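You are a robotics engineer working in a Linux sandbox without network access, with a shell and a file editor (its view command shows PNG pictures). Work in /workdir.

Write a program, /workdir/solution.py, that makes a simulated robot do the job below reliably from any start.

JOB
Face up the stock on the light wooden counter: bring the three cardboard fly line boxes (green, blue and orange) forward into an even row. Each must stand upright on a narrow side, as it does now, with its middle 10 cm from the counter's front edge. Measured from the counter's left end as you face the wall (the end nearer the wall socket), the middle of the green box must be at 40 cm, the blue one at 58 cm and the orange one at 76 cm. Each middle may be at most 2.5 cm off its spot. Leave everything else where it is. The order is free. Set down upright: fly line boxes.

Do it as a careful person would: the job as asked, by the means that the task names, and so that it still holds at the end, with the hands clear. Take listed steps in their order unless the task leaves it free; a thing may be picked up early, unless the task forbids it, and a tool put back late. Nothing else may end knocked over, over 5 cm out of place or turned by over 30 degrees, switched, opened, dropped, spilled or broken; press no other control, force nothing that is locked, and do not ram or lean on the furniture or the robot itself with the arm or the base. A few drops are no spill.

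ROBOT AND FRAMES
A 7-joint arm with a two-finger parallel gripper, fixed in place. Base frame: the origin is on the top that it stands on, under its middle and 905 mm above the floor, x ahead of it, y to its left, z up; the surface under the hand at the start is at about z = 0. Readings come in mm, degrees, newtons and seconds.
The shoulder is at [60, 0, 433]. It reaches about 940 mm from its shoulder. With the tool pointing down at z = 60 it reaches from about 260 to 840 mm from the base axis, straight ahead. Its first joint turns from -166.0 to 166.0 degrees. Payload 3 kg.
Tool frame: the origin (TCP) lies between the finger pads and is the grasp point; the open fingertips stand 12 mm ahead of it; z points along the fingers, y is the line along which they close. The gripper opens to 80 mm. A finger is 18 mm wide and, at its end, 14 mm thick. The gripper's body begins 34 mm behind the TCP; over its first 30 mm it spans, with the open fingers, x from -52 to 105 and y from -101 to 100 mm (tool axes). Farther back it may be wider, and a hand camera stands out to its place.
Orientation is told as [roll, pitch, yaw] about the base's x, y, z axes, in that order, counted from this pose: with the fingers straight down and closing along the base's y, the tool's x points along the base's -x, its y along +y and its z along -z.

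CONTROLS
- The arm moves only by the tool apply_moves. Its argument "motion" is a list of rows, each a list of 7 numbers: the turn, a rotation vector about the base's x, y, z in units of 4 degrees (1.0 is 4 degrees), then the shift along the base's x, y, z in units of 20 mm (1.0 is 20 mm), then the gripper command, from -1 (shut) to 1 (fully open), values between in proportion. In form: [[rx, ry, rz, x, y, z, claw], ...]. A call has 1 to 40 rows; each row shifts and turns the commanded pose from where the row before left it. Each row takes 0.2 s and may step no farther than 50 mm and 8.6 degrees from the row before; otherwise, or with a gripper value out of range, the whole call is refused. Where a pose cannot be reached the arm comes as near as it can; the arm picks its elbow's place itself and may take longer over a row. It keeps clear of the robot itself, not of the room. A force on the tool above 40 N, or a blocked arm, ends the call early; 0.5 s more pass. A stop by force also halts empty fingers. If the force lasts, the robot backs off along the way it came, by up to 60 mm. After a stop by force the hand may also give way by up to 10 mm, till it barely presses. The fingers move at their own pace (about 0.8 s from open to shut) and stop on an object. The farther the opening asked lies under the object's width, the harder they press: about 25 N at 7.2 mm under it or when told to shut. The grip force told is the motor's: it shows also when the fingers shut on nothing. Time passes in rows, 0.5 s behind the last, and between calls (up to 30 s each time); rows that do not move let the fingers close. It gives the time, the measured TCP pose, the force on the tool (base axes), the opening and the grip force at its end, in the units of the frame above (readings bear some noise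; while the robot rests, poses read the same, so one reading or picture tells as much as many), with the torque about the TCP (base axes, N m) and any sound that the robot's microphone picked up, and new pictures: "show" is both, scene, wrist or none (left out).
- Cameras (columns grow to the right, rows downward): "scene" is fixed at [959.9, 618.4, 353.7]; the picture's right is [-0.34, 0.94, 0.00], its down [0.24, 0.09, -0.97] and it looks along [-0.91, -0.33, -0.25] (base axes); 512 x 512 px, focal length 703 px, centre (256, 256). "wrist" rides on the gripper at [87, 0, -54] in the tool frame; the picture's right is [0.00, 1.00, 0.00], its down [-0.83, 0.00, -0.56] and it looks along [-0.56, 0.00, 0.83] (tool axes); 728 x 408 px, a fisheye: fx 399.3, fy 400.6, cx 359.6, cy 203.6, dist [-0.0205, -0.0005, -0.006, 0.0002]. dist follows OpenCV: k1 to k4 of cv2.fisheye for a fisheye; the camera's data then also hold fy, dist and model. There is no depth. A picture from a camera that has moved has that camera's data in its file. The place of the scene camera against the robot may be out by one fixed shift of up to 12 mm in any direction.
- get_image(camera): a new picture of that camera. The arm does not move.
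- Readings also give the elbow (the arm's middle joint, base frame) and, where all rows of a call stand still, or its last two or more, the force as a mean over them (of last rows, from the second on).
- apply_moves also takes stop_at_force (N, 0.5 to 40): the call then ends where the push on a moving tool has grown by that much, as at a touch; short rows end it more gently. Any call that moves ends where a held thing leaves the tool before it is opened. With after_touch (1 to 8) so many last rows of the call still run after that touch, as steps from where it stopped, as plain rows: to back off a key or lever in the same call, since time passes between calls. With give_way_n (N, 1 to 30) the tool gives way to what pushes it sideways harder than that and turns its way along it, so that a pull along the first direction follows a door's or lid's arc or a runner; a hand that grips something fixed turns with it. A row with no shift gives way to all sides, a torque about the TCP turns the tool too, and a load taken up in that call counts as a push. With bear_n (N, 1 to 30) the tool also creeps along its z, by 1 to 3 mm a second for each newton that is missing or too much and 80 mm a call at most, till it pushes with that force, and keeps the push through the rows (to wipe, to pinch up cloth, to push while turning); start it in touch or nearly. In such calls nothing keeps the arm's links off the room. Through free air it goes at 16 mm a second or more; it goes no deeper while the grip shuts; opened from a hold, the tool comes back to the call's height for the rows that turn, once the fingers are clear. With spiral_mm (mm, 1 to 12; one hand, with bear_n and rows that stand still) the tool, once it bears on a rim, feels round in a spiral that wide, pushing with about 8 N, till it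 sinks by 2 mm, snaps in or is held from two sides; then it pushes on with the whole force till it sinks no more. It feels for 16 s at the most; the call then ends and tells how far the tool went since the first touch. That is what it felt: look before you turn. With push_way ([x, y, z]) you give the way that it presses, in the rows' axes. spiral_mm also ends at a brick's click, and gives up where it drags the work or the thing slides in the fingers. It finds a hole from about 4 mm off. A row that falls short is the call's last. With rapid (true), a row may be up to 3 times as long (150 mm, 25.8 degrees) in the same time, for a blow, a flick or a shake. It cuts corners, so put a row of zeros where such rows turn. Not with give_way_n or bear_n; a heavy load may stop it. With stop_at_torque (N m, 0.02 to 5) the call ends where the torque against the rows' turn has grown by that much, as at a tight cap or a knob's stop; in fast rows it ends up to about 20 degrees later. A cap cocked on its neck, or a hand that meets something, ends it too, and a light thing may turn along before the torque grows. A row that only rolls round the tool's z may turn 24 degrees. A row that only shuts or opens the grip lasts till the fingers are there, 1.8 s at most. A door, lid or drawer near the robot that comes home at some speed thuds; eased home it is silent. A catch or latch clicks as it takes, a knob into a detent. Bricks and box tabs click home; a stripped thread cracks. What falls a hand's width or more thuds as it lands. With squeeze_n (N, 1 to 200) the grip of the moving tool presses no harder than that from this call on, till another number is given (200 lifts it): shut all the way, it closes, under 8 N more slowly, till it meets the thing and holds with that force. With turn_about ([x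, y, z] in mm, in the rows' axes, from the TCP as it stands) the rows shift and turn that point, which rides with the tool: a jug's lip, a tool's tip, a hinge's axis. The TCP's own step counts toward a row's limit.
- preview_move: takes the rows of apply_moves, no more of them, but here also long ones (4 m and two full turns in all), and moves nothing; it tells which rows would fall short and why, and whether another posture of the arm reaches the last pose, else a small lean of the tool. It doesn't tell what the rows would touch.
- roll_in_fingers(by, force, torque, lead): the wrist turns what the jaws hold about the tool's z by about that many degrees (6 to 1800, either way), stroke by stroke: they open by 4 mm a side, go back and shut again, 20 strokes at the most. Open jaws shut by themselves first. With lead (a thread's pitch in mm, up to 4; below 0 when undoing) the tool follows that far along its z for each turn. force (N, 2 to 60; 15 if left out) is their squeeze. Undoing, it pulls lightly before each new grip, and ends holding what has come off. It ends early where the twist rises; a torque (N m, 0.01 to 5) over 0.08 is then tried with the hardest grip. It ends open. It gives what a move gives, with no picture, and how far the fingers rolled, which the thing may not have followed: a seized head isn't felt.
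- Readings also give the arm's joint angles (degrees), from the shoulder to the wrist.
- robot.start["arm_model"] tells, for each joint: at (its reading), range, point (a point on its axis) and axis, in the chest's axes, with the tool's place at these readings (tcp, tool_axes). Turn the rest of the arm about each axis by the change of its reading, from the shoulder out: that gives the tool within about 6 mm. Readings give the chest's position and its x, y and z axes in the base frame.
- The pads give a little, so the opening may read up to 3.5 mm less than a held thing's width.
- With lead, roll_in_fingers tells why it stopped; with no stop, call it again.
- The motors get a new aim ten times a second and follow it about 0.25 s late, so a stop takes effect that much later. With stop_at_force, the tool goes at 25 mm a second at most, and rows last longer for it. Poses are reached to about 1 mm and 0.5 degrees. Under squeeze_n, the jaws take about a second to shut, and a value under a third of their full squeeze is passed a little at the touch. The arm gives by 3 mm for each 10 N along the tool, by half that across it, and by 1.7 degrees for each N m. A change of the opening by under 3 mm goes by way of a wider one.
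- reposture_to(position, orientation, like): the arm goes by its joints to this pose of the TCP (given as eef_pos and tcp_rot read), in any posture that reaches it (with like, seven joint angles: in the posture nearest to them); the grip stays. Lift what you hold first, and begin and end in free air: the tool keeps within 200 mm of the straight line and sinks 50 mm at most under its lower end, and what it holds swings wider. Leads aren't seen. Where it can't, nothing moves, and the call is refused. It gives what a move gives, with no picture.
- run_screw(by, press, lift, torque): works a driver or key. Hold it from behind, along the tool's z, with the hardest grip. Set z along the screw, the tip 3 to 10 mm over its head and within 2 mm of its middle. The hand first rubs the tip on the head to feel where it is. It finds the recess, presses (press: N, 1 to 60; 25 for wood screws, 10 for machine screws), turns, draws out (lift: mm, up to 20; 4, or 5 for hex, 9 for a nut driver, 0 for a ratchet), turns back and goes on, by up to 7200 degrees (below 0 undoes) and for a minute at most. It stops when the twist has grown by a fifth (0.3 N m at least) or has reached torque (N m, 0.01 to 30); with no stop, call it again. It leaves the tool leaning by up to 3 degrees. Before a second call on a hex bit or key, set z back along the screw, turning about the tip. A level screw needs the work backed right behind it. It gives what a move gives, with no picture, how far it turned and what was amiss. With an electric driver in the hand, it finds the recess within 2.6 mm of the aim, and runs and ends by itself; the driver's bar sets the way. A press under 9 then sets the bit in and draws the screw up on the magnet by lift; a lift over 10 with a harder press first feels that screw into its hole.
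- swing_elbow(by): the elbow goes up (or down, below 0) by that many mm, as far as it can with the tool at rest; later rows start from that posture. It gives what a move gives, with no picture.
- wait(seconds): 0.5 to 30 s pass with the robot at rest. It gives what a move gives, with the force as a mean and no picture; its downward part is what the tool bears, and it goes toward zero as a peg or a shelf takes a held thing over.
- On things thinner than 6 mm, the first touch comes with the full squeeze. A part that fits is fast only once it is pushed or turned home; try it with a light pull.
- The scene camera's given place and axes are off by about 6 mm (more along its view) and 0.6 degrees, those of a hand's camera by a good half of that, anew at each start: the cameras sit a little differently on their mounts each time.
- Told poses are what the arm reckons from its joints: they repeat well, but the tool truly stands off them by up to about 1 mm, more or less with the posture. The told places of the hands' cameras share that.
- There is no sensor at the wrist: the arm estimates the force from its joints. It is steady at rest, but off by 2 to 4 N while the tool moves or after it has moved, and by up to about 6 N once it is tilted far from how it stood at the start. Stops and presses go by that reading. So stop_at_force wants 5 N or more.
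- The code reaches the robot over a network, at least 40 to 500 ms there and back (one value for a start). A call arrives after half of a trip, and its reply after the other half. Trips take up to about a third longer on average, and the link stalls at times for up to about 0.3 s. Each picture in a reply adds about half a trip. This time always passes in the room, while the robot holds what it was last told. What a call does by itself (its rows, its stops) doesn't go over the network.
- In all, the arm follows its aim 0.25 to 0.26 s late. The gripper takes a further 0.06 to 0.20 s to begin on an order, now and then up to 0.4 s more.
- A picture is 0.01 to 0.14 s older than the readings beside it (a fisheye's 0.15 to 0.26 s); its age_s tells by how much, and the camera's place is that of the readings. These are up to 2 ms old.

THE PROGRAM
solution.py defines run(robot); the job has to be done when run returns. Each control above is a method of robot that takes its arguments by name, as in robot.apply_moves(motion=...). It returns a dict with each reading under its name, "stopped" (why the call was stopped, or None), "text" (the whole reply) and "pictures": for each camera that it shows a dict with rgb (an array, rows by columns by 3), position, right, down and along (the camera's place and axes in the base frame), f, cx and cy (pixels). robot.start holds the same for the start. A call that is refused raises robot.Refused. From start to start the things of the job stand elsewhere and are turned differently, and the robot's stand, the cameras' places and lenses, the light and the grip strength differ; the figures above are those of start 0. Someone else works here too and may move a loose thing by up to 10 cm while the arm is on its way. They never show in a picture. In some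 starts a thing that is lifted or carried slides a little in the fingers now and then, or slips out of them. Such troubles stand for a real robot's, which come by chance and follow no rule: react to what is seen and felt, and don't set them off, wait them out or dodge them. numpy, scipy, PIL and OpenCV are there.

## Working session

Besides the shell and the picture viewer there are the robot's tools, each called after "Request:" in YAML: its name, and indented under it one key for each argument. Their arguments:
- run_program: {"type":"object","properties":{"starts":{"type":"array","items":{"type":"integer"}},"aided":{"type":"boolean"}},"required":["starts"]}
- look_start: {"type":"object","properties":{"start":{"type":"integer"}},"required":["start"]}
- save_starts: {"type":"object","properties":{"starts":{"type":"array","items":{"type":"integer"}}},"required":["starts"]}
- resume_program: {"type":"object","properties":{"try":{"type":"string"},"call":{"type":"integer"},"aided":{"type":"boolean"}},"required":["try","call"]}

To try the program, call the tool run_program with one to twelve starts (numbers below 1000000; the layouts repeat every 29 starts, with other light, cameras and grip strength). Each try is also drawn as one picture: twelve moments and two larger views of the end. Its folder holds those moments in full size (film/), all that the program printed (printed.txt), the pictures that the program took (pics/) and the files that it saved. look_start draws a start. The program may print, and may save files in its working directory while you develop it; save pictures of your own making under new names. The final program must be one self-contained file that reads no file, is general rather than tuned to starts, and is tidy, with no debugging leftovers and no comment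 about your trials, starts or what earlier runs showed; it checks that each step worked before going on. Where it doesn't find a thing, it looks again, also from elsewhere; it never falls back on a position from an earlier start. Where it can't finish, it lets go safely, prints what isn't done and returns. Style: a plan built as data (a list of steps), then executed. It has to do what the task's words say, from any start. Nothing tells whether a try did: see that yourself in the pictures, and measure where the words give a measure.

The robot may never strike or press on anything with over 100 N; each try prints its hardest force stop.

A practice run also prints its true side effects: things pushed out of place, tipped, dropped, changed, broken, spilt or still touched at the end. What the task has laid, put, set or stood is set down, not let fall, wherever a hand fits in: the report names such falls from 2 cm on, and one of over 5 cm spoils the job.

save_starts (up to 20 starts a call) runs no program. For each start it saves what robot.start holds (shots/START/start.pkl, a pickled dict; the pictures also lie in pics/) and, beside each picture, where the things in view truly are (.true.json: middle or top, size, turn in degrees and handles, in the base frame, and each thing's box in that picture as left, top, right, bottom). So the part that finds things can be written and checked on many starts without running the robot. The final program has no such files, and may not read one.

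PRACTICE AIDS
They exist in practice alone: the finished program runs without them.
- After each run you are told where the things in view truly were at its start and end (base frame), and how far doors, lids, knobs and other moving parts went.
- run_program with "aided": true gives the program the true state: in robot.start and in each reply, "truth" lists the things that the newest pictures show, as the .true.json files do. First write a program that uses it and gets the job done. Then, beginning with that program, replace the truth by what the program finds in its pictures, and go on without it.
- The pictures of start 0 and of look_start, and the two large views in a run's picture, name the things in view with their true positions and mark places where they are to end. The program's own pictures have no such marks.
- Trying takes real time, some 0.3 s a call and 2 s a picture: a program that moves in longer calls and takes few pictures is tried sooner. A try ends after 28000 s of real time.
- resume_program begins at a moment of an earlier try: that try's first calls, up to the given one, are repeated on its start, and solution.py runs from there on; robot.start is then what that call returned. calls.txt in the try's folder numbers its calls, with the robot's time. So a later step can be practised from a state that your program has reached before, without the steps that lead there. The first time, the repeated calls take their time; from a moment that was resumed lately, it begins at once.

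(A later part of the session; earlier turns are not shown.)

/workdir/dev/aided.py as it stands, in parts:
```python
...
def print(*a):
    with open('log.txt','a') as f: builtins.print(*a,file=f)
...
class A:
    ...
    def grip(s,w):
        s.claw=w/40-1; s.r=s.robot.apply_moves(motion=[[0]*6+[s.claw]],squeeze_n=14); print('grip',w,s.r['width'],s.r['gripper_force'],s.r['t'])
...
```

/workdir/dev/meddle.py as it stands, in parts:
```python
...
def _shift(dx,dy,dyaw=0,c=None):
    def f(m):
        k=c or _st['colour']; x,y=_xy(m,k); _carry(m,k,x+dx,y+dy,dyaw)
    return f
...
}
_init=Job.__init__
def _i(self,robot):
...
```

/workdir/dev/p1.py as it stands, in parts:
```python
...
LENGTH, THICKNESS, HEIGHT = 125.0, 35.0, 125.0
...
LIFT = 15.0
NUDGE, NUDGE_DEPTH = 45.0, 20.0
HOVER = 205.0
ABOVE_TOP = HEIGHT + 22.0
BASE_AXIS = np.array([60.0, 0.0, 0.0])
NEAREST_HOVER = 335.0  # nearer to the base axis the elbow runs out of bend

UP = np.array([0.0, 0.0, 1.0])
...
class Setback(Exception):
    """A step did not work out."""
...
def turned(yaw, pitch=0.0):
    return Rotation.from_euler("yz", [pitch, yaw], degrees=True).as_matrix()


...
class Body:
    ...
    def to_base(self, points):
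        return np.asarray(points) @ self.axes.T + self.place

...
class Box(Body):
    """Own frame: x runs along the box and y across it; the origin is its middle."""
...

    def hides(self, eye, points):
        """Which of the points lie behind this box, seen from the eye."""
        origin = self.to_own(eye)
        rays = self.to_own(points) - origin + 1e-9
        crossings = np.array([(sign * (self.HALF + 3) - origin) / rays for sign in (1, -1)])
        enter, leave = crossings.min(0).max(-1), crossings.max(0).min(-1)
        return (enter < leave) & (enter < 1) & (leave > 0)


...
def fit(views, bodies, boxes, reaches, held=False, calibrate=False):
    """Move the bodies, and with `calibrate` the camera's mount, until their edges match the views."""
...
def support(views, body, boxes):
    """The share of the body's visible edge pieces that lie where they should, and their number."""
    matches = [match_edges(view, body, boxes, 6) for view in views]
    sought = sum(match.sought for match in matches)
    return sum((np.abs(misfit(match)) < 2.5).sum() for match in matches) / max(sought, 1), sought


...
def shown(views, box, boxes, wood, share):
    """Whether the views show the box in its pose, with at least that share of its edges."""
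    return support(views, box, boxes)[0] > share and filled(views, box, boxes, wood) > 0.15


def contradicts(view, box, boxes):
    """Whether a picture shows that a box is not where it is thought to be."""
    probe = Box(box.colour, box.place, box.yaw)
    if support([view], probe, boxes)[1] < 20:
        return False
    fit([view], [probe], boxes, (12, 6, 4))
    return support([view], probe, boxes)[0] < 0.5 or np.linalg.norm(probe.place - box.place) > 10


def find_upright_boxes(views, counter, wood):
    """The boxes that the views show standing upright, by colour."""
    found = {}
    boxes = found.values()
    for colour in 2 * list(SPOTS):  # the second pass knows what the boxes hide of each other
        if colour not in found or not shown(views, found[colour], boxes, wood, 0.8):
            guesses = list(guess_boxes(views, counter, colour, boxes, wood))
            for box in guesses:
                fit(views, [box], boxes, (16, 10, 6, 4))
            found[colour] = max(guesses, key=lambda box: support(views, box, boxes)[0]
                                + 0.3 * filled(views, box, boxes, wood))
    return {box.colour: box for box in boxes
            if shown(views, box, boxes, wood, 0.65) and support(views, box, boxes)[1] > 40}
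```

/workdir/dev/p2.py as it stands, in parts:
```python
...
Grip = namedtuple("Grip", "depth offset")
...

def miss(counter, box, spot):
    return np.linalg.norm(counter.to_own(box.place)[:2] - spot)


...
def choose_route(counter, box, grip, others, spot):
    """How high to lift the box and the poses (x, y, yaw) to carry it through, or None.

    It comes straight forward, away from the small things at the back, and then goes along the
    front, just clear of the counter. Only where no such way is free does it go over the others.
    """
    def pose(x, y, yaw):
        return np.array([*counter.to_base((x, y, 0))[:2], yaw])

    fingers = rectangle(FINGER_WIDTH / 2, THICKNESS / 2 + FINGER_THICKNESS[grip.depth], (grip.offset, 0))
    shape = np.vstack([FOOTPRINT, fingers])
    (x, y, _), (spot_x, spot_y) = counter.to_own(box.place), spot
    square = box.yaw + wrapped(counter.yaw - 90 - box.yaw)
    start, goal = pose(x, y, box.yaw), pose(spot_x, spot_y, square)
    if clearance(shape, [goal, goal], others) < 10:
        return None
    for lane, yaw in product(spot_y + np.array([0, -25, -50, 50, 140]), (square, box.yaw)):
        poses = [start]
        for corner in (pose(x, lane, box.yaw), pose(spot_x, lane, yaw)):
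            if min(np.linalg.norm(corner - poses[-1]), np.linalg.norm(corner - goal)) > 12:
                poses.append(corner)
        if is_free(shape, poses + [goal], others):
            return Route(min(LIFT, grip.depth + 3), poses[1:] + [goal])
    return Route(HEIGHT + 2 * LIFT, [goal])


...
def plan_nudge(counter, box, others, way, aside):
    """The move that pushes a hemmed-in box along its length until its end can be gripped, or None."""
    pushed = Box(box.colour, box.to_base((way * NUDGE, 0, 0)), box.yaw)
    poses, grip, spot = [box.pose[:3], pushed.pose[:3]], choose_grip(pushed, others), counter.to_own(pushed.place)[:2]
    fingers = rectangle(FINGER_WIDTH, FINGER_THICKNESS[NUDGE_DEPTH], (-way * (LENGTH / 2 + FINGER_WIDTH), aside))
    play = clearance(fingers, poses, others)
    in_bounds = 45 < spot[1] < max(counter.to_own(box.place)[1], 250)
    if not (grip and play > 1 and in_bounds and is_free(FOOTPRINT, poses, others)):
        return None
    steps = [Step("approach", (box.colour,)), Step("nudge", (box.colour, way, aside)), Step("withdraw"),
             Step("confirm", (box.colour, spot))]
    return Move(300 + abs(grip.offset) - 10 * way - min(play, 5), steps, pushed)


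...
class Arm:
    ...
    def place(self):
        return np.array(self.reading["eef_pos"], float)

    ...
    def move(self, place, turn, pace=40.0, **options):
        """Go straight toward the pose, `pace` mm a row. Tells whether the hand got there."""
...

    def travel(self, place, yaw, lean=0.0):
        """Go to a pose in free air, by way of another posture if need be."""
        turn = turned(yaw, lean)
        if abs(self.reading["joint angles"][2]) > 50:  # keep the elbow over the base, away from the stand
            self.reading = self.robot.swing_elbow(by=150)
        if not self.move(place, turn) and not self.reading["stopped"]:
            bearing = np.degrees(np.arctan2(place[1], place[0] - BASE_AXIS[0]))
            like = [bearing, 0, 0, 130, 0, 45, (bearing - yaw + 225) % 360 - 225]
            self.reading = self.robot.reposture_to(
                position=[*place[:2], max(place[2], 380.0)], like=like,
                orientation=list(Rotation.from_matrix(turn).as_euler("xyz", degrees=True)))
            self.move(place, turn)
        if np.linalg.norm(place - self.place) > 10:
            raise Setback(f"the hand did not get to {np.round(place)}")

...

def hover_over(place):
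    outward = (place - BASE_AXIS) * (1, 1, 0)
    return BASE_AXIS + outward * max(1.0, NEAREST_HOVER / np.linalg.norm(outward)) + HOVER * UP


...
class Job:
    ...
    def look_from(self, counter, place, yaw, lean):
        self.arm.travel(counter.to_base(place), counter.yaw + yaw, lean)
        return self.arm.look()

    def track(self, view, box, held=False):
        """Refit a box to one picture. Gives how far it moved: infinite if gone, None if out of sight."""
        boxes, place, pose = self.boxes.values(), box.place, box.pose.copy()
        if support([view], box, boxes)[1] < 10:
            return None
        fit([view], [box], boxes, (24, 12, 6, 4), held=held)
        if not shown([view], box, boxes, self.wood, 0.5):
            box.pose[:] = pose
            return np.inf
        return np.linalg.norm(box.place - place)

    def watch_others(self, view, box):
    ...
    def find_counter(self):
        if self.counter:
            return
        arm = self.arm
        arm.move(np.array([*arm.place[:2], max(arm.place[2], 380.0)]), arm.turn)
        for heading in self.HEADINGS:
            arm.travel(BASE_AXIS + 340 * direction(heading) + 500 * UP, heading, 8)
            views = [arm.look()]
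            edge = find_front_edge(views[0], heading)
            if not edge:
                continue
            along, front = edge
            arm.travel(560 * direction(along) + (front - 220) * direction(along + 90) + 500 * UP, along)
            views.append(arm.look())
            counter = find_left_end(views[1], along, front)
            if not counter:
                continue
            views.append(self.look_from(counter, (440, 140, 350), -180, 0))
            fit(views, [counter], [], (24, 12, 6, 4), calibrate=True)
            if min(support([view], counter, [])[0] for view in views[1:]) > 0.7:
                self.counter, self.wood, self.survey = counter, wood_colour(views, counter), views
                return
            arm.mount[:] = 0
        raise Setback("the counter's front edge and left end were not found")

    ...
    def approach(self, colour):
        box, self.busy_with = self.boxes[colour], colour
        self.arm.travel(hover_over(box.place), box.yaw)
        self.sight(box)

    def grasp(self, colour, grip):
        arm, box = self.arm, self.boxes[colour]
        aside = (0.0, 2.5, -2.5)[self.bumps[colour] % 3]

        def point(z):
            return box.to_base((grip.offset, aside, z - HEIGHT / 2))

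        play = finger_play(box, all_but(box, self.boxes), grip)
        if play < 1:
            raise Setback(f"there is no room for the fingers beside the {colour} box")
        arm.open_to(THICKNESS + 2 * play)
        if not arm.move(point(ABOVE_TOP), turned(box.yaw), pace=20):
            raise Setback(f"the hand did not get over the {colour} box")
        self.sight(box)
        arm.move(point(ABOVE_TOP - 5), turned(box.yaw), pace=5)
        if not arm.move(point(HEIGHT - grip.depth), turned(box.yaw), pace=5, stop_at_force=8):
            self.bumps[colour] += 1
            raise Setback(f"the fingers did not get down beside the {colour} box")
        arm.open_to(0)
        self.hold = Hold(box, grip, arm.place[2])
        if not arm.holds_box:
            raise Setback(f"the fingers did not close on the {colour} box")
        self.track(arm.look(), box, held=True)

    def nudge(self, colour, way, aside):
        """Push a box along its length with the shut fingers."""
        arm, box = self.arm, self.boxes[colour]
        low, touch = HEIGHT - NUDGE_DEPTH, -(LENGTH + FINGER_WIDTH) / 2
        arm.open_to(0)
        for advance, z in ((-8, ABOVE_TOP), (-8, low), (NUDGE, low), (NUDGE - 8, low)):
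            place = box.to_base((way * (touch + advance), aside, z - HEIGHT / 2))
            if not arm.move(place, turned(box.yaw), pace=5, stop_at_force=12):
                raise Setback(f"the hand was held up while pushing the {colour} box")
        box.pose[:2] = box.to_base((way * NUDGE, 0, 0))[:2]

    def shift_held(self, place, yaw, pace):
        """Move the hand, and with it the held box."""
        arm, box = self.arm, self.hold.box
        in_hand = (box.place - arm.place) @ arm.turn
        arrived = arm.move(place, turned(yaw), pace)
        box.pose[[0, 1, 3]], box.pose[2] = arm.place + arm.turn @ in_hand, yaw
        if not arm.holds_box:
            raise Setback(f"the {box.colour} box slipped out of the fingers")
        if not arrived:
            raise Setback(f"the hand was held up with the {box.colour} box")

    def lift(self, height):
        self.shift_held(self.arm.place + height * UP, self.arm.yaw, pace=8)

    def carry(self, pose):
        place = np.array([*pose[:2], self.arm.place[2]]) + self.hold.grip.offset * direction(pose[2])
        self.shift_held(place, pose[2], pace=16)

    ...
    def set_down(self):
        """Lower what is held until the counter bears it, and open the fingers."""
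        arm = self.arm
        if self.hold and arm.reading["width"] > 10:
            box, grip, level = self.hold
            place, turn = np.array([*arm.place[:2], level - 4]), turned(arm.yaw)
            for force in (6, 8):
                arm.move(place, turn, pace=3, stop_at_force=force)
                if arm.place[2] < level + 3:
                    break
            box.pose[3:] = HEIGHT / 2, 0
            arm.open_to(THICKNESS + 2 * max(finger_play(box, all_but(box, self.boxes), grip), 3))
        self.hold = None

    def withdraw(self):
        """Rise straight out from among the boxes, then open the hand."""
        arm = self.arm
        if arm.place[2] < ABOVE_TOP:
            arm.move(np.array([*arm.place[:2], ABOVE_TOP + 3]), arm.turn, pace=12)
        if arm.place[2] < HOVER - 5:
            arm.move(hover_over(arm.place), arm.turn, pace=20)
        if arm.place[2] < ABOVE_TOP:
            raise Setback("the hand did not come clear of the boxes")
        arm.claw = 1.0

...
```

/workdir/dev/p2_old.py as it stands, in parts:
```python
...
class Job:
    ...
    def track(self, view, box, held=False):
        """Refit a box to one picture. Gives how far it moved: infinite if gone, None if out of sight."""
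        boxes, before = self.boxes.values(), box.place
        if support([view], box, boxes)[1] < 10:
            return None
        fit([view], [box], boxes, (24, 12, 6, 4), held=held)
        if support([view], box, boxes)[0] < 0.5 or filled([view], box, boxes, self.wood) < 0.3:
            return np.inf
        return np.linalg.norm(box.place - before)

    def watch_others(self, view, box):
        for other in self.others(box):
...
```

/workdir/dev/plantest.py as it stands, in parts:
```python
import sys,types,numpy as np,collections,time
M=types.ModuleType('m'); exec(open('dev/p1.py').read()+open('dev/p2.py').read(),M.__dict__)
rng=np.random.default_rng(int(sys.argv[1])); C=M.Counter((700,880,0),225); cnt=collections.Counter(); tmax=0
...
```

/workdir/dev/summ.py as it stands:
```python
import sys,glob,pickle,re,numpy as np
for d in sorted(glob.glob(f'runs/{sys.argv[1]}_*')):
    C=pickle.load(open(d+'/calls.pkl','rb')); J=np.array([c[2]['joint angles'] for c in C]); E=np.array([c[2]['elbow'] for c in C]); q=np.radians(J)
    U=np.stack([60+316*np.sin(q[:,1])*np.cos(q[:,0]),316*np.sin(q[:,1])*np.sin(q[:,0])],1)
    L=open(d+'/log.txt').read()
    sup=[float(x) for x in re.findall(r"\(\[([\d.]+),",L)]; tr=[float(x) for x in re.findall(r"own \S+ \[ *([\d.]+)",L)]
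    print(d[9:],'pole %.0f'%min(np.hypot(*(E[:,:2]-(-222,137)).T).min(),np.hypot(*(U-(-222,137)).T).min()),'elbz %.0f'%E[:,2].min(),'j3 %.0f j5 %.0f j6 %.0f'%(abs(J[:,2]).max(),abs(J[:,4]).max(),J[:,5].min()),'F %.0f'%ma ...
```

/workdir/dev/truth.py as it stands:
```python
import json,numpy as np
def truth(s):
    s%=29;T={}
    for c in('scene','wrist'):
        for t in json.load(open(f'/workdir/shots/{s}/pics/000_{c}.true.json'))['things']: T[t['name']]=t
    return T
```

```bash
cd /workdir && python3 dev/summ.py 018 | cut -c1-260; for s in 1061 1067 1086 1012 1044; do echo == $s; grep -v '^     track\|^withdraw\|^find_counter\|^carry\|^lift\|^set_down\|^check' runs/018_start$s/log.txt | sed -n '/>>> meddle/,$p' | cut -c1-150 | head -18; done
```

```text
start1003 pole 306 elbz 525 j3 37 j5 38 j6 3 F 4 find 0.85 track 0.12 nfind 3 3 []
start1007 pole 169 elbz 550 j3 88 j5 101 j6 0 F 4 find 0.84 track 0.91 nfind 4 4 ["?? apply_moves None ['out of reach, approached as far as the arm can: row 4 (row 4: joint 1 at its end (1 is a", "?? apply_moves None ['out of reach, approached as far as the ar
start1012 pole 247 elbz 481 j3 43 j5 35 j6 6 F 2 find 0.78 track 0.65 nfind 3 3 []
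start1023 pole 235 elbz 436 j3 19 j5 31 j6 1 F 3 find 0.96 track 0.88 nfind 4 4 []
start1040 pole 278 elbz 508 j3 67 j5 55 j6 2 F 3 find 0.95 track 0.92 nfind 4 4 ["?? swing_elbow None ['out of reach, approached as far as the arm can: row 1']", 'contradicts 13 orange (np.float64(0.3), np.int64(30))', "?? swing_elbow None ['out of reach, appr
start1044 pole 240 elbz 561 j3 38 j5 50 j6 -11 F 4 find 0.95 track 0.58 nfind 3 3 ['contradicts 18 blue (np.float64(0.3333333333333333), np.int64(33))']
start1061 pole 307 elbz 528 j3 37 j5 38 j6 2 F 3 find 0.74 track 0.84 nfind 3 3 ['contradicts 13 orange (np.float64(0.043478260869565216), np.int64(23))']
start1066 pole 298 elbz 460 j3 44 j5 47 j6 -7 F 3 find 0.94 track 0.85 nfind 2 2 []
start1067 pole 299 elbz 454 j3 36 j5 38 j6 1 F 5 find 0.93 track 0.96 nfind 4 4 []
start1069 pole 241 elbz 518 j3 31 j5 34 j6 1 F 3 find 0.83 track 1.0 nfind 3 3 []
start1072 pole 248 elbz 460 j3 24 j5 35 j6 2 F 6 find 0.7 track 1.0 nfind 3 3 []
start1086 pole 213 elbz 506 j3 28 j5 35 j6 -3 F 3 find 0.72 track 1.0 nfind 3 3 ['contradicts 9 blue (np.float64(0.0), np.int64(35))']
== 1061
>>> meddle 19.9
<<< meddled 65.0 {'green': [402.0, 196.0], 'blue': [618.0, 290.0], 'orange': [660.0, 289.0]}
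approach ['green'] 65.0 [587.3, 493.7, 206.3] 79.9 [46, 46, -4, 83, 4, 51, -94]
grasp ['green', [20.0, 0.0]] 75.1 [587.7, 493.6, 105.5] 34.4 [46, 57, -4, 79, 5, 43, -95]
confirm ['green', [400.0, 100.0]] 85.3 [522.2, 562.9, 205.2] 61.4 [52, 47, -2, 81, 2, 52, -85]
     contradicts 13 orange (np.float64(0.043478260869565216), np.int64(23))
  !! Setback('the orange box is no longer where it was') None
approach ['blue'] 87.8 [502.0, 275.1, 205.5] 80.0 [37, 18, -5, 134, 3, 29, -105]
     find 15 2 {'green': ([0.98, 64.0], 0.92), 'blue': ([0.74, 82.0], 0.76), 'orange': ([1.0, 53.0], 0.82)}
find_boxes [] 92.4 [430.3, 258.6, 400.0] 80.0 [53, -15, -10, 140, -30, 57, -75]
    {'green': [520.8, 563.0, 135.1], 'blue': [502.3, 274.8, 135.1], 'orange': [471.3, 242.0, 133.1]} [732.8 916.8 225.1] [ 2.6  1.7 -3.1  0.  -0.1 -0.
approach ['orange'] 96.2 [471.8, 241.7, 205.0] 80.0 [48, 13, -17, 142, 8, 25, -108]
nudge ['orange', 1, 10.0] 113.8 [488.1, 210.5, 104.9] 0.0 [37, 30, -8, 138, 19, 13, -122]
confirm ['orange', [661.1, 245.8]] 116.8 [488.4, 210.5, 205.1] 0.0 [45, 13, -18, 142, 10, 26, -114]
approach ['orange'] 118.4 [438.8, 274.8, 204.7] 79.8 [51, 12, -14, 144, 7, 25, -104]
grasp ['orange', [20.0, 40.0]] 131.4 [409.3, 304.5, 105.1] 34.4 [51, 28, -7, 141, 16, 11, -105]
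confirm ['orange', [760.0, 100.0]] 144.2 [239.4, 336.1, 205.2] 61.4 [76, 1, -14, 160, 1, 19, -74]
approach ['blue'] 146.6 [502.6, 274.1, 205.0] 80.0 [55, 19, -22, 133, 15, 30, -114]
== 1067
>>> meddle 126.2
<<< meddled 172.2 {'green': [400.0, 100.0], 'blue': [581.0, 100.0], 'orange': [627.0, 101.0]}
confirm ['orange', [760.0, 100.0]] 172.2 [267.6, 310.6, 205.6] 80.1 [73, 0, -17, 161, -1, 19, -78]
     find 30 2 {'green': ([0.98, 64.0], 0.92), 'blue': ([1.0, 66.0], 0.74), 'orange': ([0.96, 51.0], 0.93)}
find_boxes [] 177.6 [428.8, 260.5, 399.7] 80.1 [71, -16, -28, 140, -35, 59, -71]
    {'green': [521.5, 564.8, 135.2], 'blue': [394.0, 436.9, 134.8], 'orange': [359.3, 402.4, 133.0]} [733.3 918.3 225. ] [ 0.1  1.5 -1.4  0.4 -0.1 -0.
approach ['orange'] 181.4 [359.5, 402.3, 205.3] 80.1 [76, 17, -21, 137, 12, 28, -89]
nudge ['orange', 1, 0.0] 198.3 [381.7, 376.6, 104.6] 0.0 [65, 32, -12, 134, 23, 16, -101]
confirm ['orange', [627.6, 55.3]] 201.6 [381.9, 376.6, 204.4] 0.0 [73, 16, -22, 138, 13, 27, -93]
approach ['orange'] 203.4 [326.1, 437.9, 205.8] 80.1 [81, 18, -21, 135, 13, 29, -83]
grasp ['orange', [20.0, 40.0]] 214.0 [297.9, 468.3, 104.8] 34.4 [78, 34, -12, 128, 21, 20, -85]
confirm ['orange', [760.0, 100.0]] 227.4 [238.7, 338.4, 205.4] 61.3 [85, 1, -23, 159, 1, 19, -73]
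     find 39 2 {'green': ([0.98, 64.0], 0.92), 'blue': ([0.99, 67.0], 0.75), 'orange': ([0.97, 68.0], 0.84)}
find_boxes [] 233.3 [428.9, 261.1, 399.6] 80.1 [80, -18, -36, 140, -38, 61, -69]
    {'green': [521.4, 564.9, 135.1], 'blue': [393.7, 437.1, 135.0], 'orange': [267.2, 308.8, 134.9]} [733.3 918.3 225. ] [ 0.1  1.5 -1.4  0.4 -0.1 -0.
== 1086
>>> meddle 25.6
<<< meddled 77.5 {'green': [380.0, 233.0], 'blue': [438.0, 235.0], 'orange': [787.0, 246.0]}
     contradicts 9 blue (np.float64(0.0), np.int64(35))
  !! Setback('the blue box is no longer where it was') None
approach ['green'] 77.5 [596.7, 518.4, 204.9] 80.0 [28, 54, 23, 74, -22, 57, -81]
     find 11 2 {'green': ([0.98, 54.0], 0.85), 'blue': ([0.99, 72.0], 0.97), 'orange': ([1.0, 72.0], 0.84)}
find_boxes [] 83.5 [397.9, 293.4, 399.2] 80.0 [28, -15, 20, 140, -21, 56, -76]
    {'green': [597.1, 519.1, 135.3], 'blue': [558.1, 472.6, 132.6], 'orange': [319.1, 220.5, 135.0]} [699.9 952.3 225.1] [-3.1  1.3 -3.3 -0.   0.1  0.
approach ['orange'] 87.9 [318.6, 220.4, 204.9] 80.0 [33, -4, 8, 167, 2, 17, -96]
grasp ['orange', [20.0, 0.0]] 100.1 [319.1, 221.9, 105.1] 34.4 [40, 21, -2, 162, -11, -3, -86]
confirm ['orange', [760.0, 100.0]] 115.5 [234.7, 343.0, 204.8] 61.4 [56, 2, 7, 159, 0, 20, -72]
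approach ['blue'] 119.0 [558.1, 473.0, 204.8] 80.0 [44, 40, -1, 94, 1, 46, -90]
grasp ['blue', [6.0, 0.0]] 131.2 [556.6, 472.3, 118.7] 34.4 [44, 50, 0, 92, 0, 38, -89]
confirm ['blue', [580.0, 100.0]] 146.9 [362.2, 470.4, 206.3] 61.4 [54, 22, 3, 126, -2, 32, -77]
approach ['green'] 149.9 [598.0, 518.5, 203.8] 80.0 [43, 52, 1, 74, -2, 55, -91]
grasp ['green', [20.0, 0.0]] 162.3 [596.2, 519.8, 105.3] 34.4 [44, 62, 0, 70, 0, 48, -90]
confirm ['green', [400.0, 100.0]] 178.0 [488.3, 598.8, 205.4] 61.3 [52, 49, 3, 78, -3, 53, -79]
     find 28 2 {'green': ([0.97, 69.0], 0.92), 'blue': ([1.0, 63.0], 0.76), 'orange': ([0.97, 66.0], 0.87)}
== 1012
>>> meddle 51.1
<<< meddled 76.9 {'green': [399.0, 100.0], 'blue': [506.0, 259.0], 'orange': [755.0, 211.0]}
grasp ['blue', [20.0, 0.0]] 83.8 [714.3, -108.8, 104.7] 34.4 [-1, 49, -9, 97, 12, 36, -107]
  !! Setback('the blue box slid in the fingers') None
     find 19 2 {'green': ([0.98, 64.0], 0.92), 'blue': ([1.0, 62.0], 0.9), 'orange': ([0.99, 72.0], 0.8)}
find_boxes [] 100.0 [540.9, -70.2, 399.2] 80.0 [23, -9, -24, 134, -31, 58, -73]
    {'green': [822.0, 78.3, 89.9], 'blue': [716.6, 107.5, 90.4], 'orange': [465.7, -31.3, 90.0]} [1220.6  179.1  180. ] [ 1.7  1.3 -0.3  0.  -0.1 -0.1
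approach ['orange'] 103.3 [466.5, -31.4, 205.4] 80.0 [22, 5, -26, 155, 6, 21, -98]
grasp ['orange', [20.0, 0.0]] 115.3 [464.5, -29.7, 105.0] 34.4 [10, 25, -8, 150, 32, 6, -118]
confirm ['orange', [760.0, 100.0]] 125.7 [460.6, 79.2, 205.2] 61.3 [41, 5, -29, 155, 6, 21, -83]
approach ['blue'] 128.2 [716.3, 107.4, 205.1] 80.0 [29, 39, -22, 100, 20, 45, -93]
grasp ['blue', [20.0, 0.0]] 139.4 [715.8, 109.0, 104.5] 34.4 [27, 51, -19, 96, 24, 37, -95]
confirm ['blue', [580.0, 100.0]] 150.9 [640.7, 79.5, 205.2] 61.5 [31, 28, -24, 119, 18, 36, -94]
     find 30 2 {'green': ([0.98, 64.0], 0.92), 'blue': ([1.0, 67.0], 0.74), 'orange': ([0.97, 69.0], 0.85)}
find_boxes [] 155.6 [540.6, -70.6, 399.4] 80.0 [43, -11, -43, 134, -35, 60, -70]
    {'green': [821.9, 78.2, 90.0], 'blue': [642.2, 77.9, 90.3], 'orange': [462.4, 77.7, 90.0]} [1220.6  179.1  180. ] [ 1.7  1.3 -0.3  0.  -0.1 -0.1]
== 1044
>>> meddle 50.5
<<< meddled 77.0 {'green': [399.0, 100.0], 'blue': [571.0, 191.0], 'orange': [799.0, 220.0]}
grasp ['blue', [20.0, 0.0]] 83.9 [428.6, 345.3, 105.2] 34.4 [32, 32, 9, 133, -17, 17, -79]
confirm ['blue', [580.0, 100.0]] 94.4 [326.5, 437.5, 205.7] 61.4 [41, 18, 17, 135, -10, 28, -69]
     contradicts 18 blue (np.float64(0.3333333333333333), np.int64(33))
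  !! Setback('the blue box is no longer where it was') None
approach ['orange'] 96.6 [295.0, 237.0, 204.6] 80.0 [30, -5, 16, 168, 5, 17, -93]
     find 20 2 {'green': ([1.0, 64.0], 0.92), 'blue': ([1.0, 57.0], 0.76), 'orange': ([0.97, 72.0], 0.82)}
find_boxes [] 101.6 [361.4, 260.1, 399.5] 80.0 [33, -24, 15, 149, -19, 57, -77]
    {'green': [454.7, 564.8, 134.7], 'blue': [293.0, 471.2, 134.5], 'orange': [256.4, 197.3, 135.1]} [666.3 917.3 224.9] [ 1.9  1.4  2.2  0.1  0.2 -0.
approach ['blue'] 105.5 [292.3, 472.1, 205.2] 80.0 [41, 20, 22, 132, -15, 30, -60]
grasp ['blue', [20.0, 0.0]] 116.4 [293.1, 469.9, 104.4] 34.4 [46, 35, 14, 128, -25, 20, -54]
confirm ['blue', [580.0, 100.0]] 125.8 [326.4, 437.6, 205.4] 61.4 [33, 19, 24, 135, -15, 29, -66]
approach ['orange'] 128.1 [296.7, 237.2, 204.7] 80.0 [21, -5, 26, 168, 8, 17, -96]
grasp ['orange', [20.0, 0.0]] 139.4 [257.8, 197.7, 105.7] 34.4 [56, 21, -22, 168, -48, -10, -52]
confirm ['orange', [760.0, 100.0]] 152.1 [199.1, 309.9, 204.9] 61.4 [31, -5, 38, 167, 12, 18, -77]
     find 31 2 {'green': ([0.98, 66.0], 0.92), 'blue': ([1.0, 68.0], 0.74), 'orange': ([0.99, 70.0], 0.86)}
find_boxes [] 157.2 [360.8, 260.3, 400.0] 80.0 [22, -26, 26, 149, -13, 56, -81]
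```

View /workdir/runs/018_start1067/film.png

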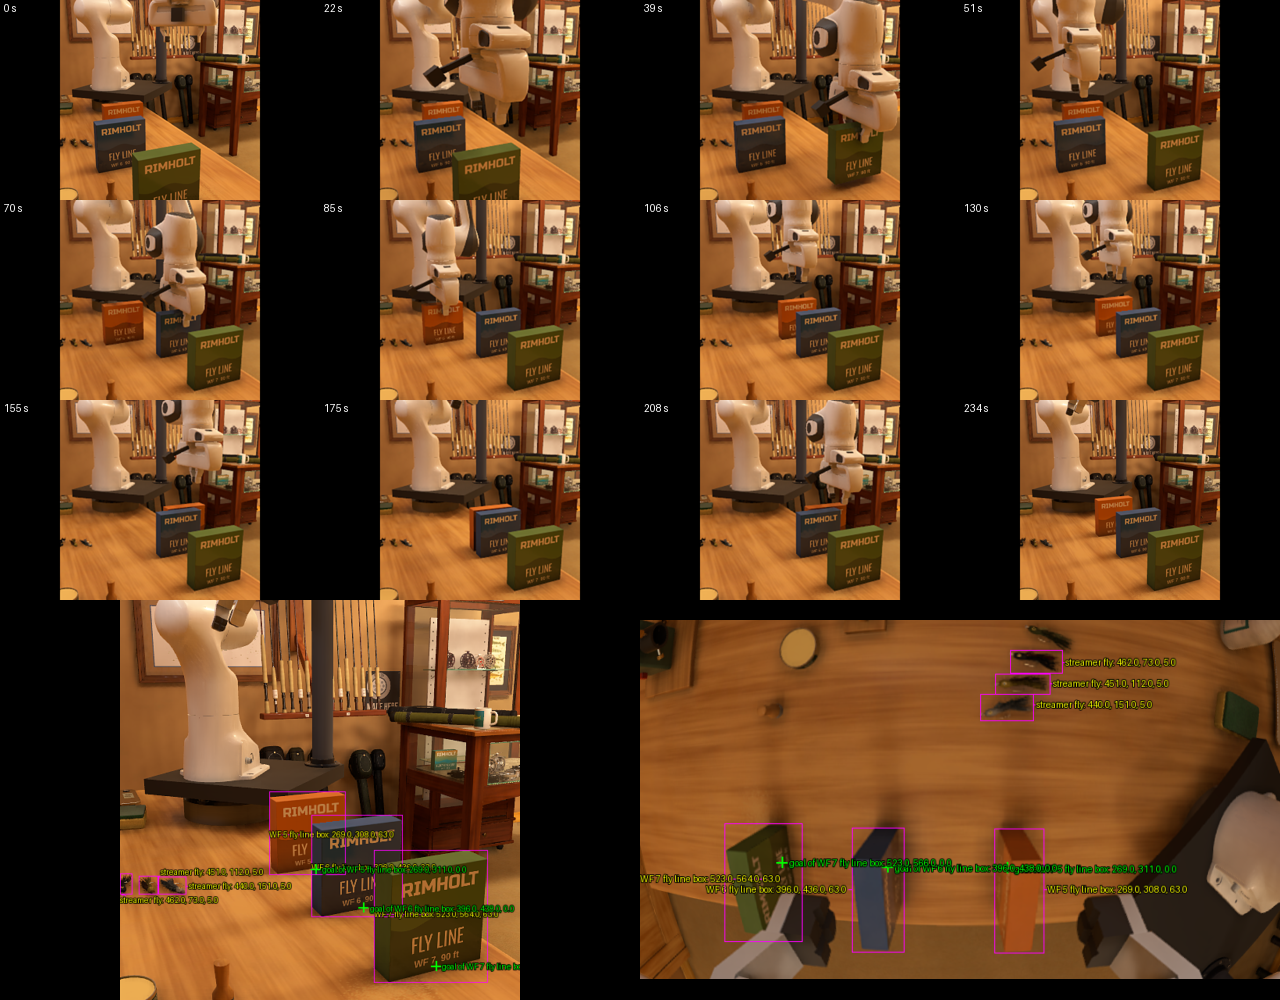

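```bash
cd /workdir && d=runs/018_start1007; grep '??' $d/log.txt | cut -c1-250; python3 - <<E
import pickle,numpy as np
C=pickle.load(open('$d/calls.pkl','rb'))
for i,c in enumerate(C):
  if 28<i<50 or 60<i: print(i,c[0][:5],np.round(c[2]['eef_pos']).astype(int),np.round(c[2]['joint angles']).astype(int),np.round(c[2]['elbow']).astype(int))
E
```

```text
  ?? apply_moves None ['out of reach, approached as far as the arm can: row 4 (row 4: joint 1 at its end (1 is at the shoulder); short by 8.0 mm and 0.0 degrees)']
  ?? apply_moves None ['out of reach, approached as far as the arm can: row 1 (row 1: joint 1 at its end (1 is at the shoulder); short by 8.0 mm and 0.0 degrees)']
  ?? apply_moves None ['out of reach, approached as far as the arm can: row 1 (row 1: joint 1 at its end (1 is at the shoulder); short by 7.0 mm and 0.0 degrees)']
  ?? apply_moves None ['out of reach, approached as far as the arm can: row 1 (row 1: joint 1 at its end (1 is at the shoulder); short by 14.0 mm and 0.0 degrees)']
  ?? swing_elbow None ['out of reach, approached as far as the arm can: row 1']
  ?? swing_elbow None ['out of reach, approached as far as the arm can: row 1']
  ?? swing_elbow None ['out of reach, approached as far as the arm can: row 1']
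29 apply [310 350 118] [ 70  24 -10 147  24  10 -99] [144 185 689]
30 apply [310 349 150] [ 74  18 -15 149  19  14 -95] [130 160 709]
31 apply [310 350 205] [ 78   8 -22 151   8  22 -86] [115 109 736]
32 apply [559 387 400] [ 74  18 -34 104 -14  59 -86] [150 146 711]
33 apply [395 224 400] [ 75 -27 -31 148 -40  64 -67] [ 79 -90 746]
34 apply [348 171 204] [ 85  -8 -60 167 -23  18 -89] [131 -11 752]
35 apply [348 172 204] [ 85  -8 -60 167 -23  18 -89] [131 -11 752]
36 apply [290 138 148] [  76    8  -27  171   64    4 -151] [125 105 735]
37 apply [291 138 142] [  73   11  -23  169   72    4 -156] [129 117 730]
38 apply [290 138 104] [  69   22  -17  160  101    7 -183] [153 171 695]
39 apply [290 138 104] [  69   22  -17  160  101    7 -184] [153 171 695]
40 apply [291 138 119] [  68   18  -17  163   92    5 -175] [146 152 709]
41 apply [194 234 119] [  80   17   -1  163   90    0 -146] [ 91 170 710]
42 apply [194 234 119] [  80   17   -1  163   91    0 -147] [ 91 170 710]
43 apply [194 234 119] [  80   18    0  163   90    0 -146] [ 92 171 710]
44 apply [194 234 119] [  80   18    0  162   91    0 -147] [ 92 171 710]
45 apply [193 234 150] [  92    6  -16  173   52    2 -111] [ 80 113 739]
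46 apply [216 276 188] [ 164   21  -87  166   60   25 -116] [-30 112 726]
47 apply [219 278 191] [ 164   22  -88  165   60   26 -116] [-36 114 724]
48 apply [221 282 192] [ 163   24  -87  164   62   28 -117] [-45 118 719]
49 apply [222 284 194] [ 164   26  -88  164   62   30 -118] [-54 119 715]
61 apply [360 400 120] [  81   32  -23  133   36   21 -108] [128 223 662]
62 apply [361 401 120] [  81   32  -23  133   35   21 -107] [128 223 662]
63 apply [361 401 120] [  81   32  -23  133   35   21 -107] [129 223 662]
64 apply [361 401 120] [  81   32  -23  133   35   21 -107] [129 223 662]
65 apply [360 400 150] [  84   27  -26  135   31   24 -104] [120 204 681]
66 apply [360 400 205] [ 90  19 -35 137  23  29 -98] [106 168 709]
67 apply [226 292 205] [ 98  -6 -41 167 -14  18 -66] [110  35 754]
68 apply [225 292 205] [ 98  -6 -41 167 -14  18 -66] [110  36 754]
69 apply [192 232 147] [ 103    8  -24  171   66    4 -122] [ 65 125 735]
70 apply [193 233 142] [ 101   10  -21  169   72    4 -128] [ 65 137 730]
71 apply [193 233 105] [  96   22  -16  160  100    6 -154] [ 62 193 696]
72 apply [193 233 105] [  96   22  -16  160  100    6 -154] [ 62 194 696]
73 apply [194 233 120] [  96   17  -15  163   90    5 -145] [ 65 172 711]
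74 apply [232 273 120] [  96   20  -21  159   70    7 -130] [ 73 182 704]
75 apply [233 273 105] [  91   24  -17  156   78    7 -138] [ 80 199 691]
76 apply [233 273 105] [  91   24  -17  156   78    7 -138] [ 80 199 691]
77 apply [233 273 150] [ 104   12  -34  164   49    9 -113] [ 72 139 728]
78 apply [239 283 205] [118 -10 -68 167 -28  19 -58] [139  14 750]
79 swing [239 283 205] [ 79  -5 -23 168  -6  17 -73] [101  40 755]
80 apply [558 386 400] [ 68  17 -27 104 -16  60 -85] [157 137 713]
81 apply [395 224 400] [ 68 -26 -25 148 -38  62 -69] [ 66 -77 750]
```

```bash
cd /workdir && for s in 9 15; do echo == $s; head -9 runs/006_start$s/log.txt | cut -c1-150; done; grep -h -m2 "^approach\|^grasp" runs/018_start1023/log.txt runs/018_start1067/log.txt; python3 - <<'E'
import pickle,numpy as np,sys
sys.path.insert(0,'dev')
from truth import truth
o=[]
for s in range(29):
    d=pickle.load(open(f'shots/{s}/start.pkl','rb')); T=truth(s)
    r=[np.hypot(T[k+' fly line box']['centre'][0]-60,T[k+' fly line box']['centre'][1]) for k in('WF 7','WF 5')]
    o.append((s,int(r[0]),int(r[1])))
print(o)
print({(tuple(d['arm_model']['point'][0]),round(d['chest position'][2])) for s in list(range(29))+list(range(1000,1100)) for d in [pickle.load(open(f'shots/{s}/start.pkl','rb'))]})
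E
```

```text
== 9
grip 62 61.9 0.0 17.8
down [379. 273. 103.] err [-0.3  0.3 -0.1]  [-0.2, 1.8, 1.2] 61.9 0.0 21.7 
grip 0 34.4 12.0 24.5
lift [379. 273. 118.] err [-0.1  0.  -0.2]  [1.7, 0.3, 0.1] 34.4 11.9 25.8 
fwd [284. 368. 118.] err [-0.2 -0.  -0.3]  [1.6, 0.2, 0.3] 34.4 12.0 28.4 
side [227. 311. 118.] err [ 0.5  0.4 -0.2]  [1.3, 0.7, 0.0] 34.4 11.2 30.4 
   moved WF 5 fly line box [379.0, 273.0, 63.0] [227.0, 311.0, 78.0] 135.0 1 rel [ -0.  -0. -40.]
lower [227. 311.  99.] err [ 0.1 -0.6  3.7] STOP stopped in row 8: the force on the tool changed by as much as was aske [0.6, 2.9, -0.1] 34.4 11.2 32.
grip 60 60.5 0.1 33.6
== 15
grip 62 62.0 0.0 21.9
down [356. 295. 103.] err [-0.4 -0.1  0. ]  [-0.1, -0.3, 0.3] 62.0 0.1 26.4 
grip 0 34.3 13.1 28.8
lift [356. 295. 118.] err [-0.4 -0.3  0.1]  [-1.3, -0.3, -1.6] 34.3 12.8 30.6 
fwd [283. 368. 118.] err [ 0.3 -0.2  0.1]  [0.4, -1.1, -0.2] 34.3 12.4 32.9 
side [227. 311. 118.] err [-0.1 -0.1  0. ]  [-0.8, -0.8, -0.6] 34.3 13.0 35.1 
   moved WF 5 fly line box [356.0, 295.0, 63.0] [226.0, 310.0, 78.0] 135.0 0 rel [ -0.  -1. -40.]
lower [227. 311.  99.] err [-0.2 -0.2  3.6] STOP stopped in row 7: the force on the tool changed by as much as was aske [-1.1, -1.2, 4.2] 34.3 12.6 37
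grip 60 60.4 0.0 39.2
approach ['green'] 20.9 [629.5, 545.4, 205.3] 79.9 [35, 64, 17, 53, -17, 65, -85]
grasp ['green', [20.0, 0.0]] 32.8 [628.3, 544.9, 105.2] 34.3 [36, 75, 15, 46, -18, 60, -85]
approach ['green'] 22.0 [663.4, 497.5, 204.1] 80.1 [41, 61, -3, 57, 3, 63, -97]
grasp ['green', [20.0, 0.0]] 32.3 [662.1, 497.7, 104.7] 34.4 [40, 72, -2, 52, 2, 56, -96]
[(0, 654, 278), (1, 683, 402), (2, 740, 499), (3, 725, 334), (4, 734, 323), (5, 770, 448), (6, 643, 399), (7, 760, 430), (8, 786, 390), (9, 796, 419), (10, 650, 424), (11, 738, 459), (12, 692, 335), (13, 746, 340), (14, 711, 313), (15, 798, 417), (16, 783, 418), (17, 723, 454), (18, 751, 376), (19, 738, 437), (20, 739, 352), (21, 703, 270), (22, 776, 303), (23, 783, 396), (24, 600, 300), (25, 734, 366), (26, 723, 405), (27, 686, 346), (28, 747, 377)]
{((60.0, 0.0, 0.0), 433)}
```

```bash
cd /workdir && for s in 9 15; do grep '^down' runs/006_start$s/log.txt | cut -c1-150; done; python3 - <<'E'
def sub(s,a,b):
    assert s.count(a)==1,(s.count(a),a)
    return s.replace(a,b)
s=open('dev/p1.py').read()
s=sub(s,'''NEAREST_HOVER = 335.0  # nearer to the base axis the elbow runs out of bend
''','''NEAR = 335.0  # nearer to the base axis the elbow runs out of bend
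FAR = 785.0  # farther from it the hand has to lean outward
HAND_LENGTH = 207.0
''')
s=sub(s,'''    def hides(self, eye, points):''','''    def shifted(self, along):
        """A copy that is moved along the box's length."""
        box = Box(self.colour, self.to_base((along, 0, 0)), self.yaw)
        box.pose[3:] = self.pose[3:]
        return box

    def hides(self, eye, points):''')
i=s.index('def contradicts('); j=s.index('def find_upright_boxes(')
s=s[:i]+'''def refitted(view, box, boxes, held=False):
    """The box as one picture shows it. Its long edges fit all along it, so it is sought there too."""
    probes = [box.shifted(along) for along in (0, -35, 35)]
    for probe in probes:
        fit([view], [probe], boxes, (20, 12, 6, 4), held=held)
    return max(probes, key=lambda probe: support([view], probe, boxes)[0]
               - 0.002 * np.linalg.norm(probe.place - box.place))


def contradicts(view, box, boxes):
    """Whether a picture shows that a box is not where it is thought to be."""
    if support([view], box, boxes)[1] < 20:
        return False
    probe = box.shifted(0)
    fit([view], [probe], boxes, (12, 6, 4))
    return support([view], probe, boxes)[0] < 0.5 or np.linalg.norm(probe.place - box.place) > 10


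'''+s[j:]
open('dev/p1.py','w').write(s)

s=open('dev/p2.py').read()
s=sub(s,'''        boxes, place, pose = self.boxes.values(), box.place, box.pose.copy()
        if support([view], box, boxes)[1] < 10:
            return None
        fit([view], [box], boxes, (24, 12, 6, 4), held=held)
        if not shown([view], box, boxes, self.wood, 0.5):
            box.pose[:] = pose
            return np.inf
        return np.linalg.norm(box.place - place)
''','''        boxes, before = self.boxes.values(), box.place
        if support([view], box, boxes)[1] < 10:
            return None
        seen = refitted(view, box, boxes, held)
        if not shown([view], seen, boxes, self.wood, 0.5):
            return np.inf
        box.pose = seen.pose
        return np.linalg.norm(box.place - before)
''')
s=sub(s,'pushed = Box(box.colour, box.to_base((way * NUDGE, 0, 0)), box.yaw)','pushed = box.shifted(way * NUDGE)')
s=sub(s,'box.pose[:2] = box.to_base((way * NUDGE, 0, 0))[:2]','self.boxes[colour] = box.shifted(way * NUDGE)')
# near the base
s=sub(s,'''def hover_over(place):
    outward = (place - BASE_AXIS) * (1, 1, 0)
    return BASE_AXIS + outward * max(1.0, NEAREST_HOVER / np.linalg.norm(outward)) + HOVER * UP
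''','''def pointing_down(place, yaw):
    """The hand's turn at a place: straight down, or leaning outward as far as the reach needs."""
    outward = (place - BASE_AXIS) * (1, 1, 0)
    radius = np.linalg.norm(outward)
    lean = np.clip((radius - FAR) / HAND_LENGTH, 0.0, np.radians(10))
    return Rotation.from_rotvec(np.cross(outward / radius, UP) * lean).as_matrix() @ turned(yaw)
''')
s=sub(s,'''def miss(counter''','''def off_base(place):
    """The nearest place on the counter's level at which the elbow has bend to spare."""
    outward = (place - BASE_AXIS) * (1, 1, 0)
    return BASE_AXIS + outward * max(1.0, NEAR / np.linalg.norm(outward))


def miss(counter''')
s=sub(s,'''    def pose(x, y, yaw):
        return np.array([*counter.to_base((x, y, 0))[:2], yaw])
''','''    def corner_at(x, y, yaw):
        return np.array([*off_base(counter.to_base((x, y, 0)))[:2], yaw])
''')
s=sub(s,'''    start, goal = pose(x, y, box.yaw), pose(spot_x, spot_y, square)
''','''    start, goal = box.pose[:3], np.array([*counter.to_base((*spot, 0))[:2], square])
''')
s=sub(s,'(pose(x, lane, box.yaw), pose(spot_x, lane, yaw))','(corner_at(x, lane, box.yaw), corner_at(spot_x, lane, yaw))')
s=sub(s,'''    def travel(self, place, yaw, lean=0.0):
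        """Go to a pose in free air, by way of another posture if need be."""
        turn = turned(yaw, lean)
        if abs(self.reading["joint angles"][2]) > 50:''','''    def reach(self, place, yaw, pace, **options):
        """Move with the fingers pointing down."""
        return self.move(place, pointing_down(place, yaw), pace, **options)

    def travel(self, place, turn):
        """Go to a pose in free air, by way of another posture if need be."""
        if abs(self.reading["joint angles"][2]) > 45:''')
s=sub(s,'''            like = [bearing, 0, 0, 130, 0, 45, (bearing - yaw + 225) % 360 - 225]
            self.reading = self.robot.reposture_to(
                position=[*place[:2], max(place[2], 380.0)], like=like,
                orientation=list(Rotation.from_matrix(turn).as_euler("xyz", degrees=True)))
''','''            roll, pitch, yaw = Rotation.from_matrix(turn).as_euler("xyz", degrees=True)
            self.reading = self.robot.reposture_to(
                position=[*place[:2], max(place[2], 300.0)], orientation=[roll, pitch, yaw],
                like=[bearing, 0, 0, 130, 0, 45, (bearing - yaw + 225) % 360 - 225])
''')
s=sub(s,'self.arm.travel(counter.to_base(place), counter.yaw + yaw, lean)','self.arm.travel(counter.to_base(place), turned(counter.yaw + yaw, lean))')
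s=sub(s,'+ 500 * UP, heading, 8)','+ 500 * UP, turned(heading, 8))')
s=sub(s,'+ 500 * UP, along)','+ 500 * UP, turned(along))')
s=sub(s,'''        self.arm.travel(hover_over(box.place), box.yaw)
''','''        self.arm.travel(off_base(box.place) + HOVER * UP, pointing_down(box.place, box.yaw))
''')
s=sub(s,'arm.move(point(ABOVE_TOP), turned(box.yaw), pace=20)','arm.reach(point(ABOVE_TOP), box.yaw, pace=20)')
s=sub(s,'arm.move(point(ABOVE_TOP - 5), turned(box.yaw), pace=5)','arm.reach(point(ABOVE_TOP - 5), box.yaw, pace=5)')
s=sub(s,'arm.move(point(HEIGHT - grip.depth), turned(box.yaw), pace=5','arm.reach(point(HEIGHT - grip.depth), box.yaw, pace=5')
s=sub(s,'arm.move(place, turned(box.yaw), pace=5, stop_at_force=12)','arm.reach(place, box.yaw, pace=5, stop_at_force=12)')
s=sub(s,'arm.move(place, turned(yaw), pace)','arm.reach(place, yaw, pace)')
s=sub(s,'''            place, turn = np.array([*arm.place[:2], level - 4]), turned(arm.yaw)
            for force in (6, 8):
                arm.move(place, turn, pace=3, stop_at_force=force)
''','''            place, yaw = np.array([*arm.place[:2], level - 4]), arm.yaw
            for force in (6, 8):
                arm.reach(place, yaw, pace=3, stop_at_force=force)
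''')
s=sub(s,'''        if arm.place[2] < HOVER - 5:
            arm.move(hover_over(arm.place), arm.turn, pace=20)
        if arm.place[2] < ABOVE_TOP:
            raise Setback("the hand did not come clear of the boxes")
''','''        if arm.place[2] < ABOVE_TOP - 6:
            raise Setback("the hand did not come clear of the boxes")
        if arm.place[2] < HOVER - 5:
            arm.move(off_base(arm.place) + HOVER * UP, arm.turn, pace=20)
''')
open('dev/p2.py','w').write(s)
s=open('dev/meddle.py').read()
i=s.index('SCEN={'); j=s.index('_init=Job')
s=s[:i]+'''def _high(m):
    b=m.boxes['green']; m.approach('green'); m.grasp('green',Grip(20.0,0.0)); m.lift(HEIGHT+2*LIFT); m.carry(np.array([*m.counter.to_base((670,100,0))[:2],b.yaw])); m.set_down(); m.withdraw()
SCEN={1012:('grasp',2,0,'before',_shift(0,-30)),
 1044:('grasp',2,0,'after',_shift(0,-45)),
 1023:('approach',1,0,'before',_shift(-30,-40,0,'green')),
 1069:('confirm',3,0,'after',_high),
 1073:('approach',1,0,'before',_shift(25,-20,0,'orange')),
 1020:('approach',1,0,'before',_shift(0,-100,-50,'blue')),
}
'''+s[j:]
open('dev/meddle.py','w').write(s)
E
export OMP_NUM_THREADS=1 OPENBLAS_NUM_THREADS=1; python3 dev/plantest.py 0 400 90 0; python3 dev/plantest.py 1 300 140 30;  cat dev/p1.py dev/p2.py dev/dbg.py dev/starts.py dev/meddle.py > solution.py && python3 -c "import solution"; python3 -m pyflakes solution.py 2>&1 | head; python3 -c "print([(s,s%29) for s in range(1000,1100) if s%29 in (9,15,21,0,24)])"
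```

```text
down [379. 273. 103.] err [-0.3  0.3 -0.1]  [-0.2, 1.8, 1.2] 61.9 0.0 21.7 
down [513. 407. 103.] err [ 0.4 -0.1  0.4]  [2.5, -0.1, 0.7] 62.4 0.0 43.5 
down [603. 583. 103.] err [-0.5  0.3  0.4]  [2.1, 2.8, 0.1] 62.4 0.0 65.5 
down [356. 295. 103.] err [-0.4 -0.1  0. ]  [-0.1, -0.3, 0.3] 62.0 0.1 26.4 
down [559. 383. 103.] err [ 0.6 -0.2  0.6]  [-0.4, -1.6, 0.3] 62.4 0.0 51.0 
down [606. 583. 103.] err [-0.5 -0.5 10.2]  [-1.4, -0.5, 1.0] 62.4 0.1 76.2 
Counter({(): 394, ('nudge',): 6}) 0.76
{'high'} [([491, 91], 0), ([641, 211], -22), ([705, 287], -5)]
Counter({(): 292, ('nudge',): 4, ('wait',): 3, ('high',): 1}) 1.13
python3.13: No module named pyflakes
[(1001, 15), (1007, 21), (1010, 24), (1015, 0), (1024, 9), (1030, 15), (1036, 21), (1039, 24), (1044, 0), (1053, 9), (1059, 15), (1065, 21), (1068, 24), (1073, 0), (1082, 9), (1088, 15), (1094, 21), (1097, 24)]
```

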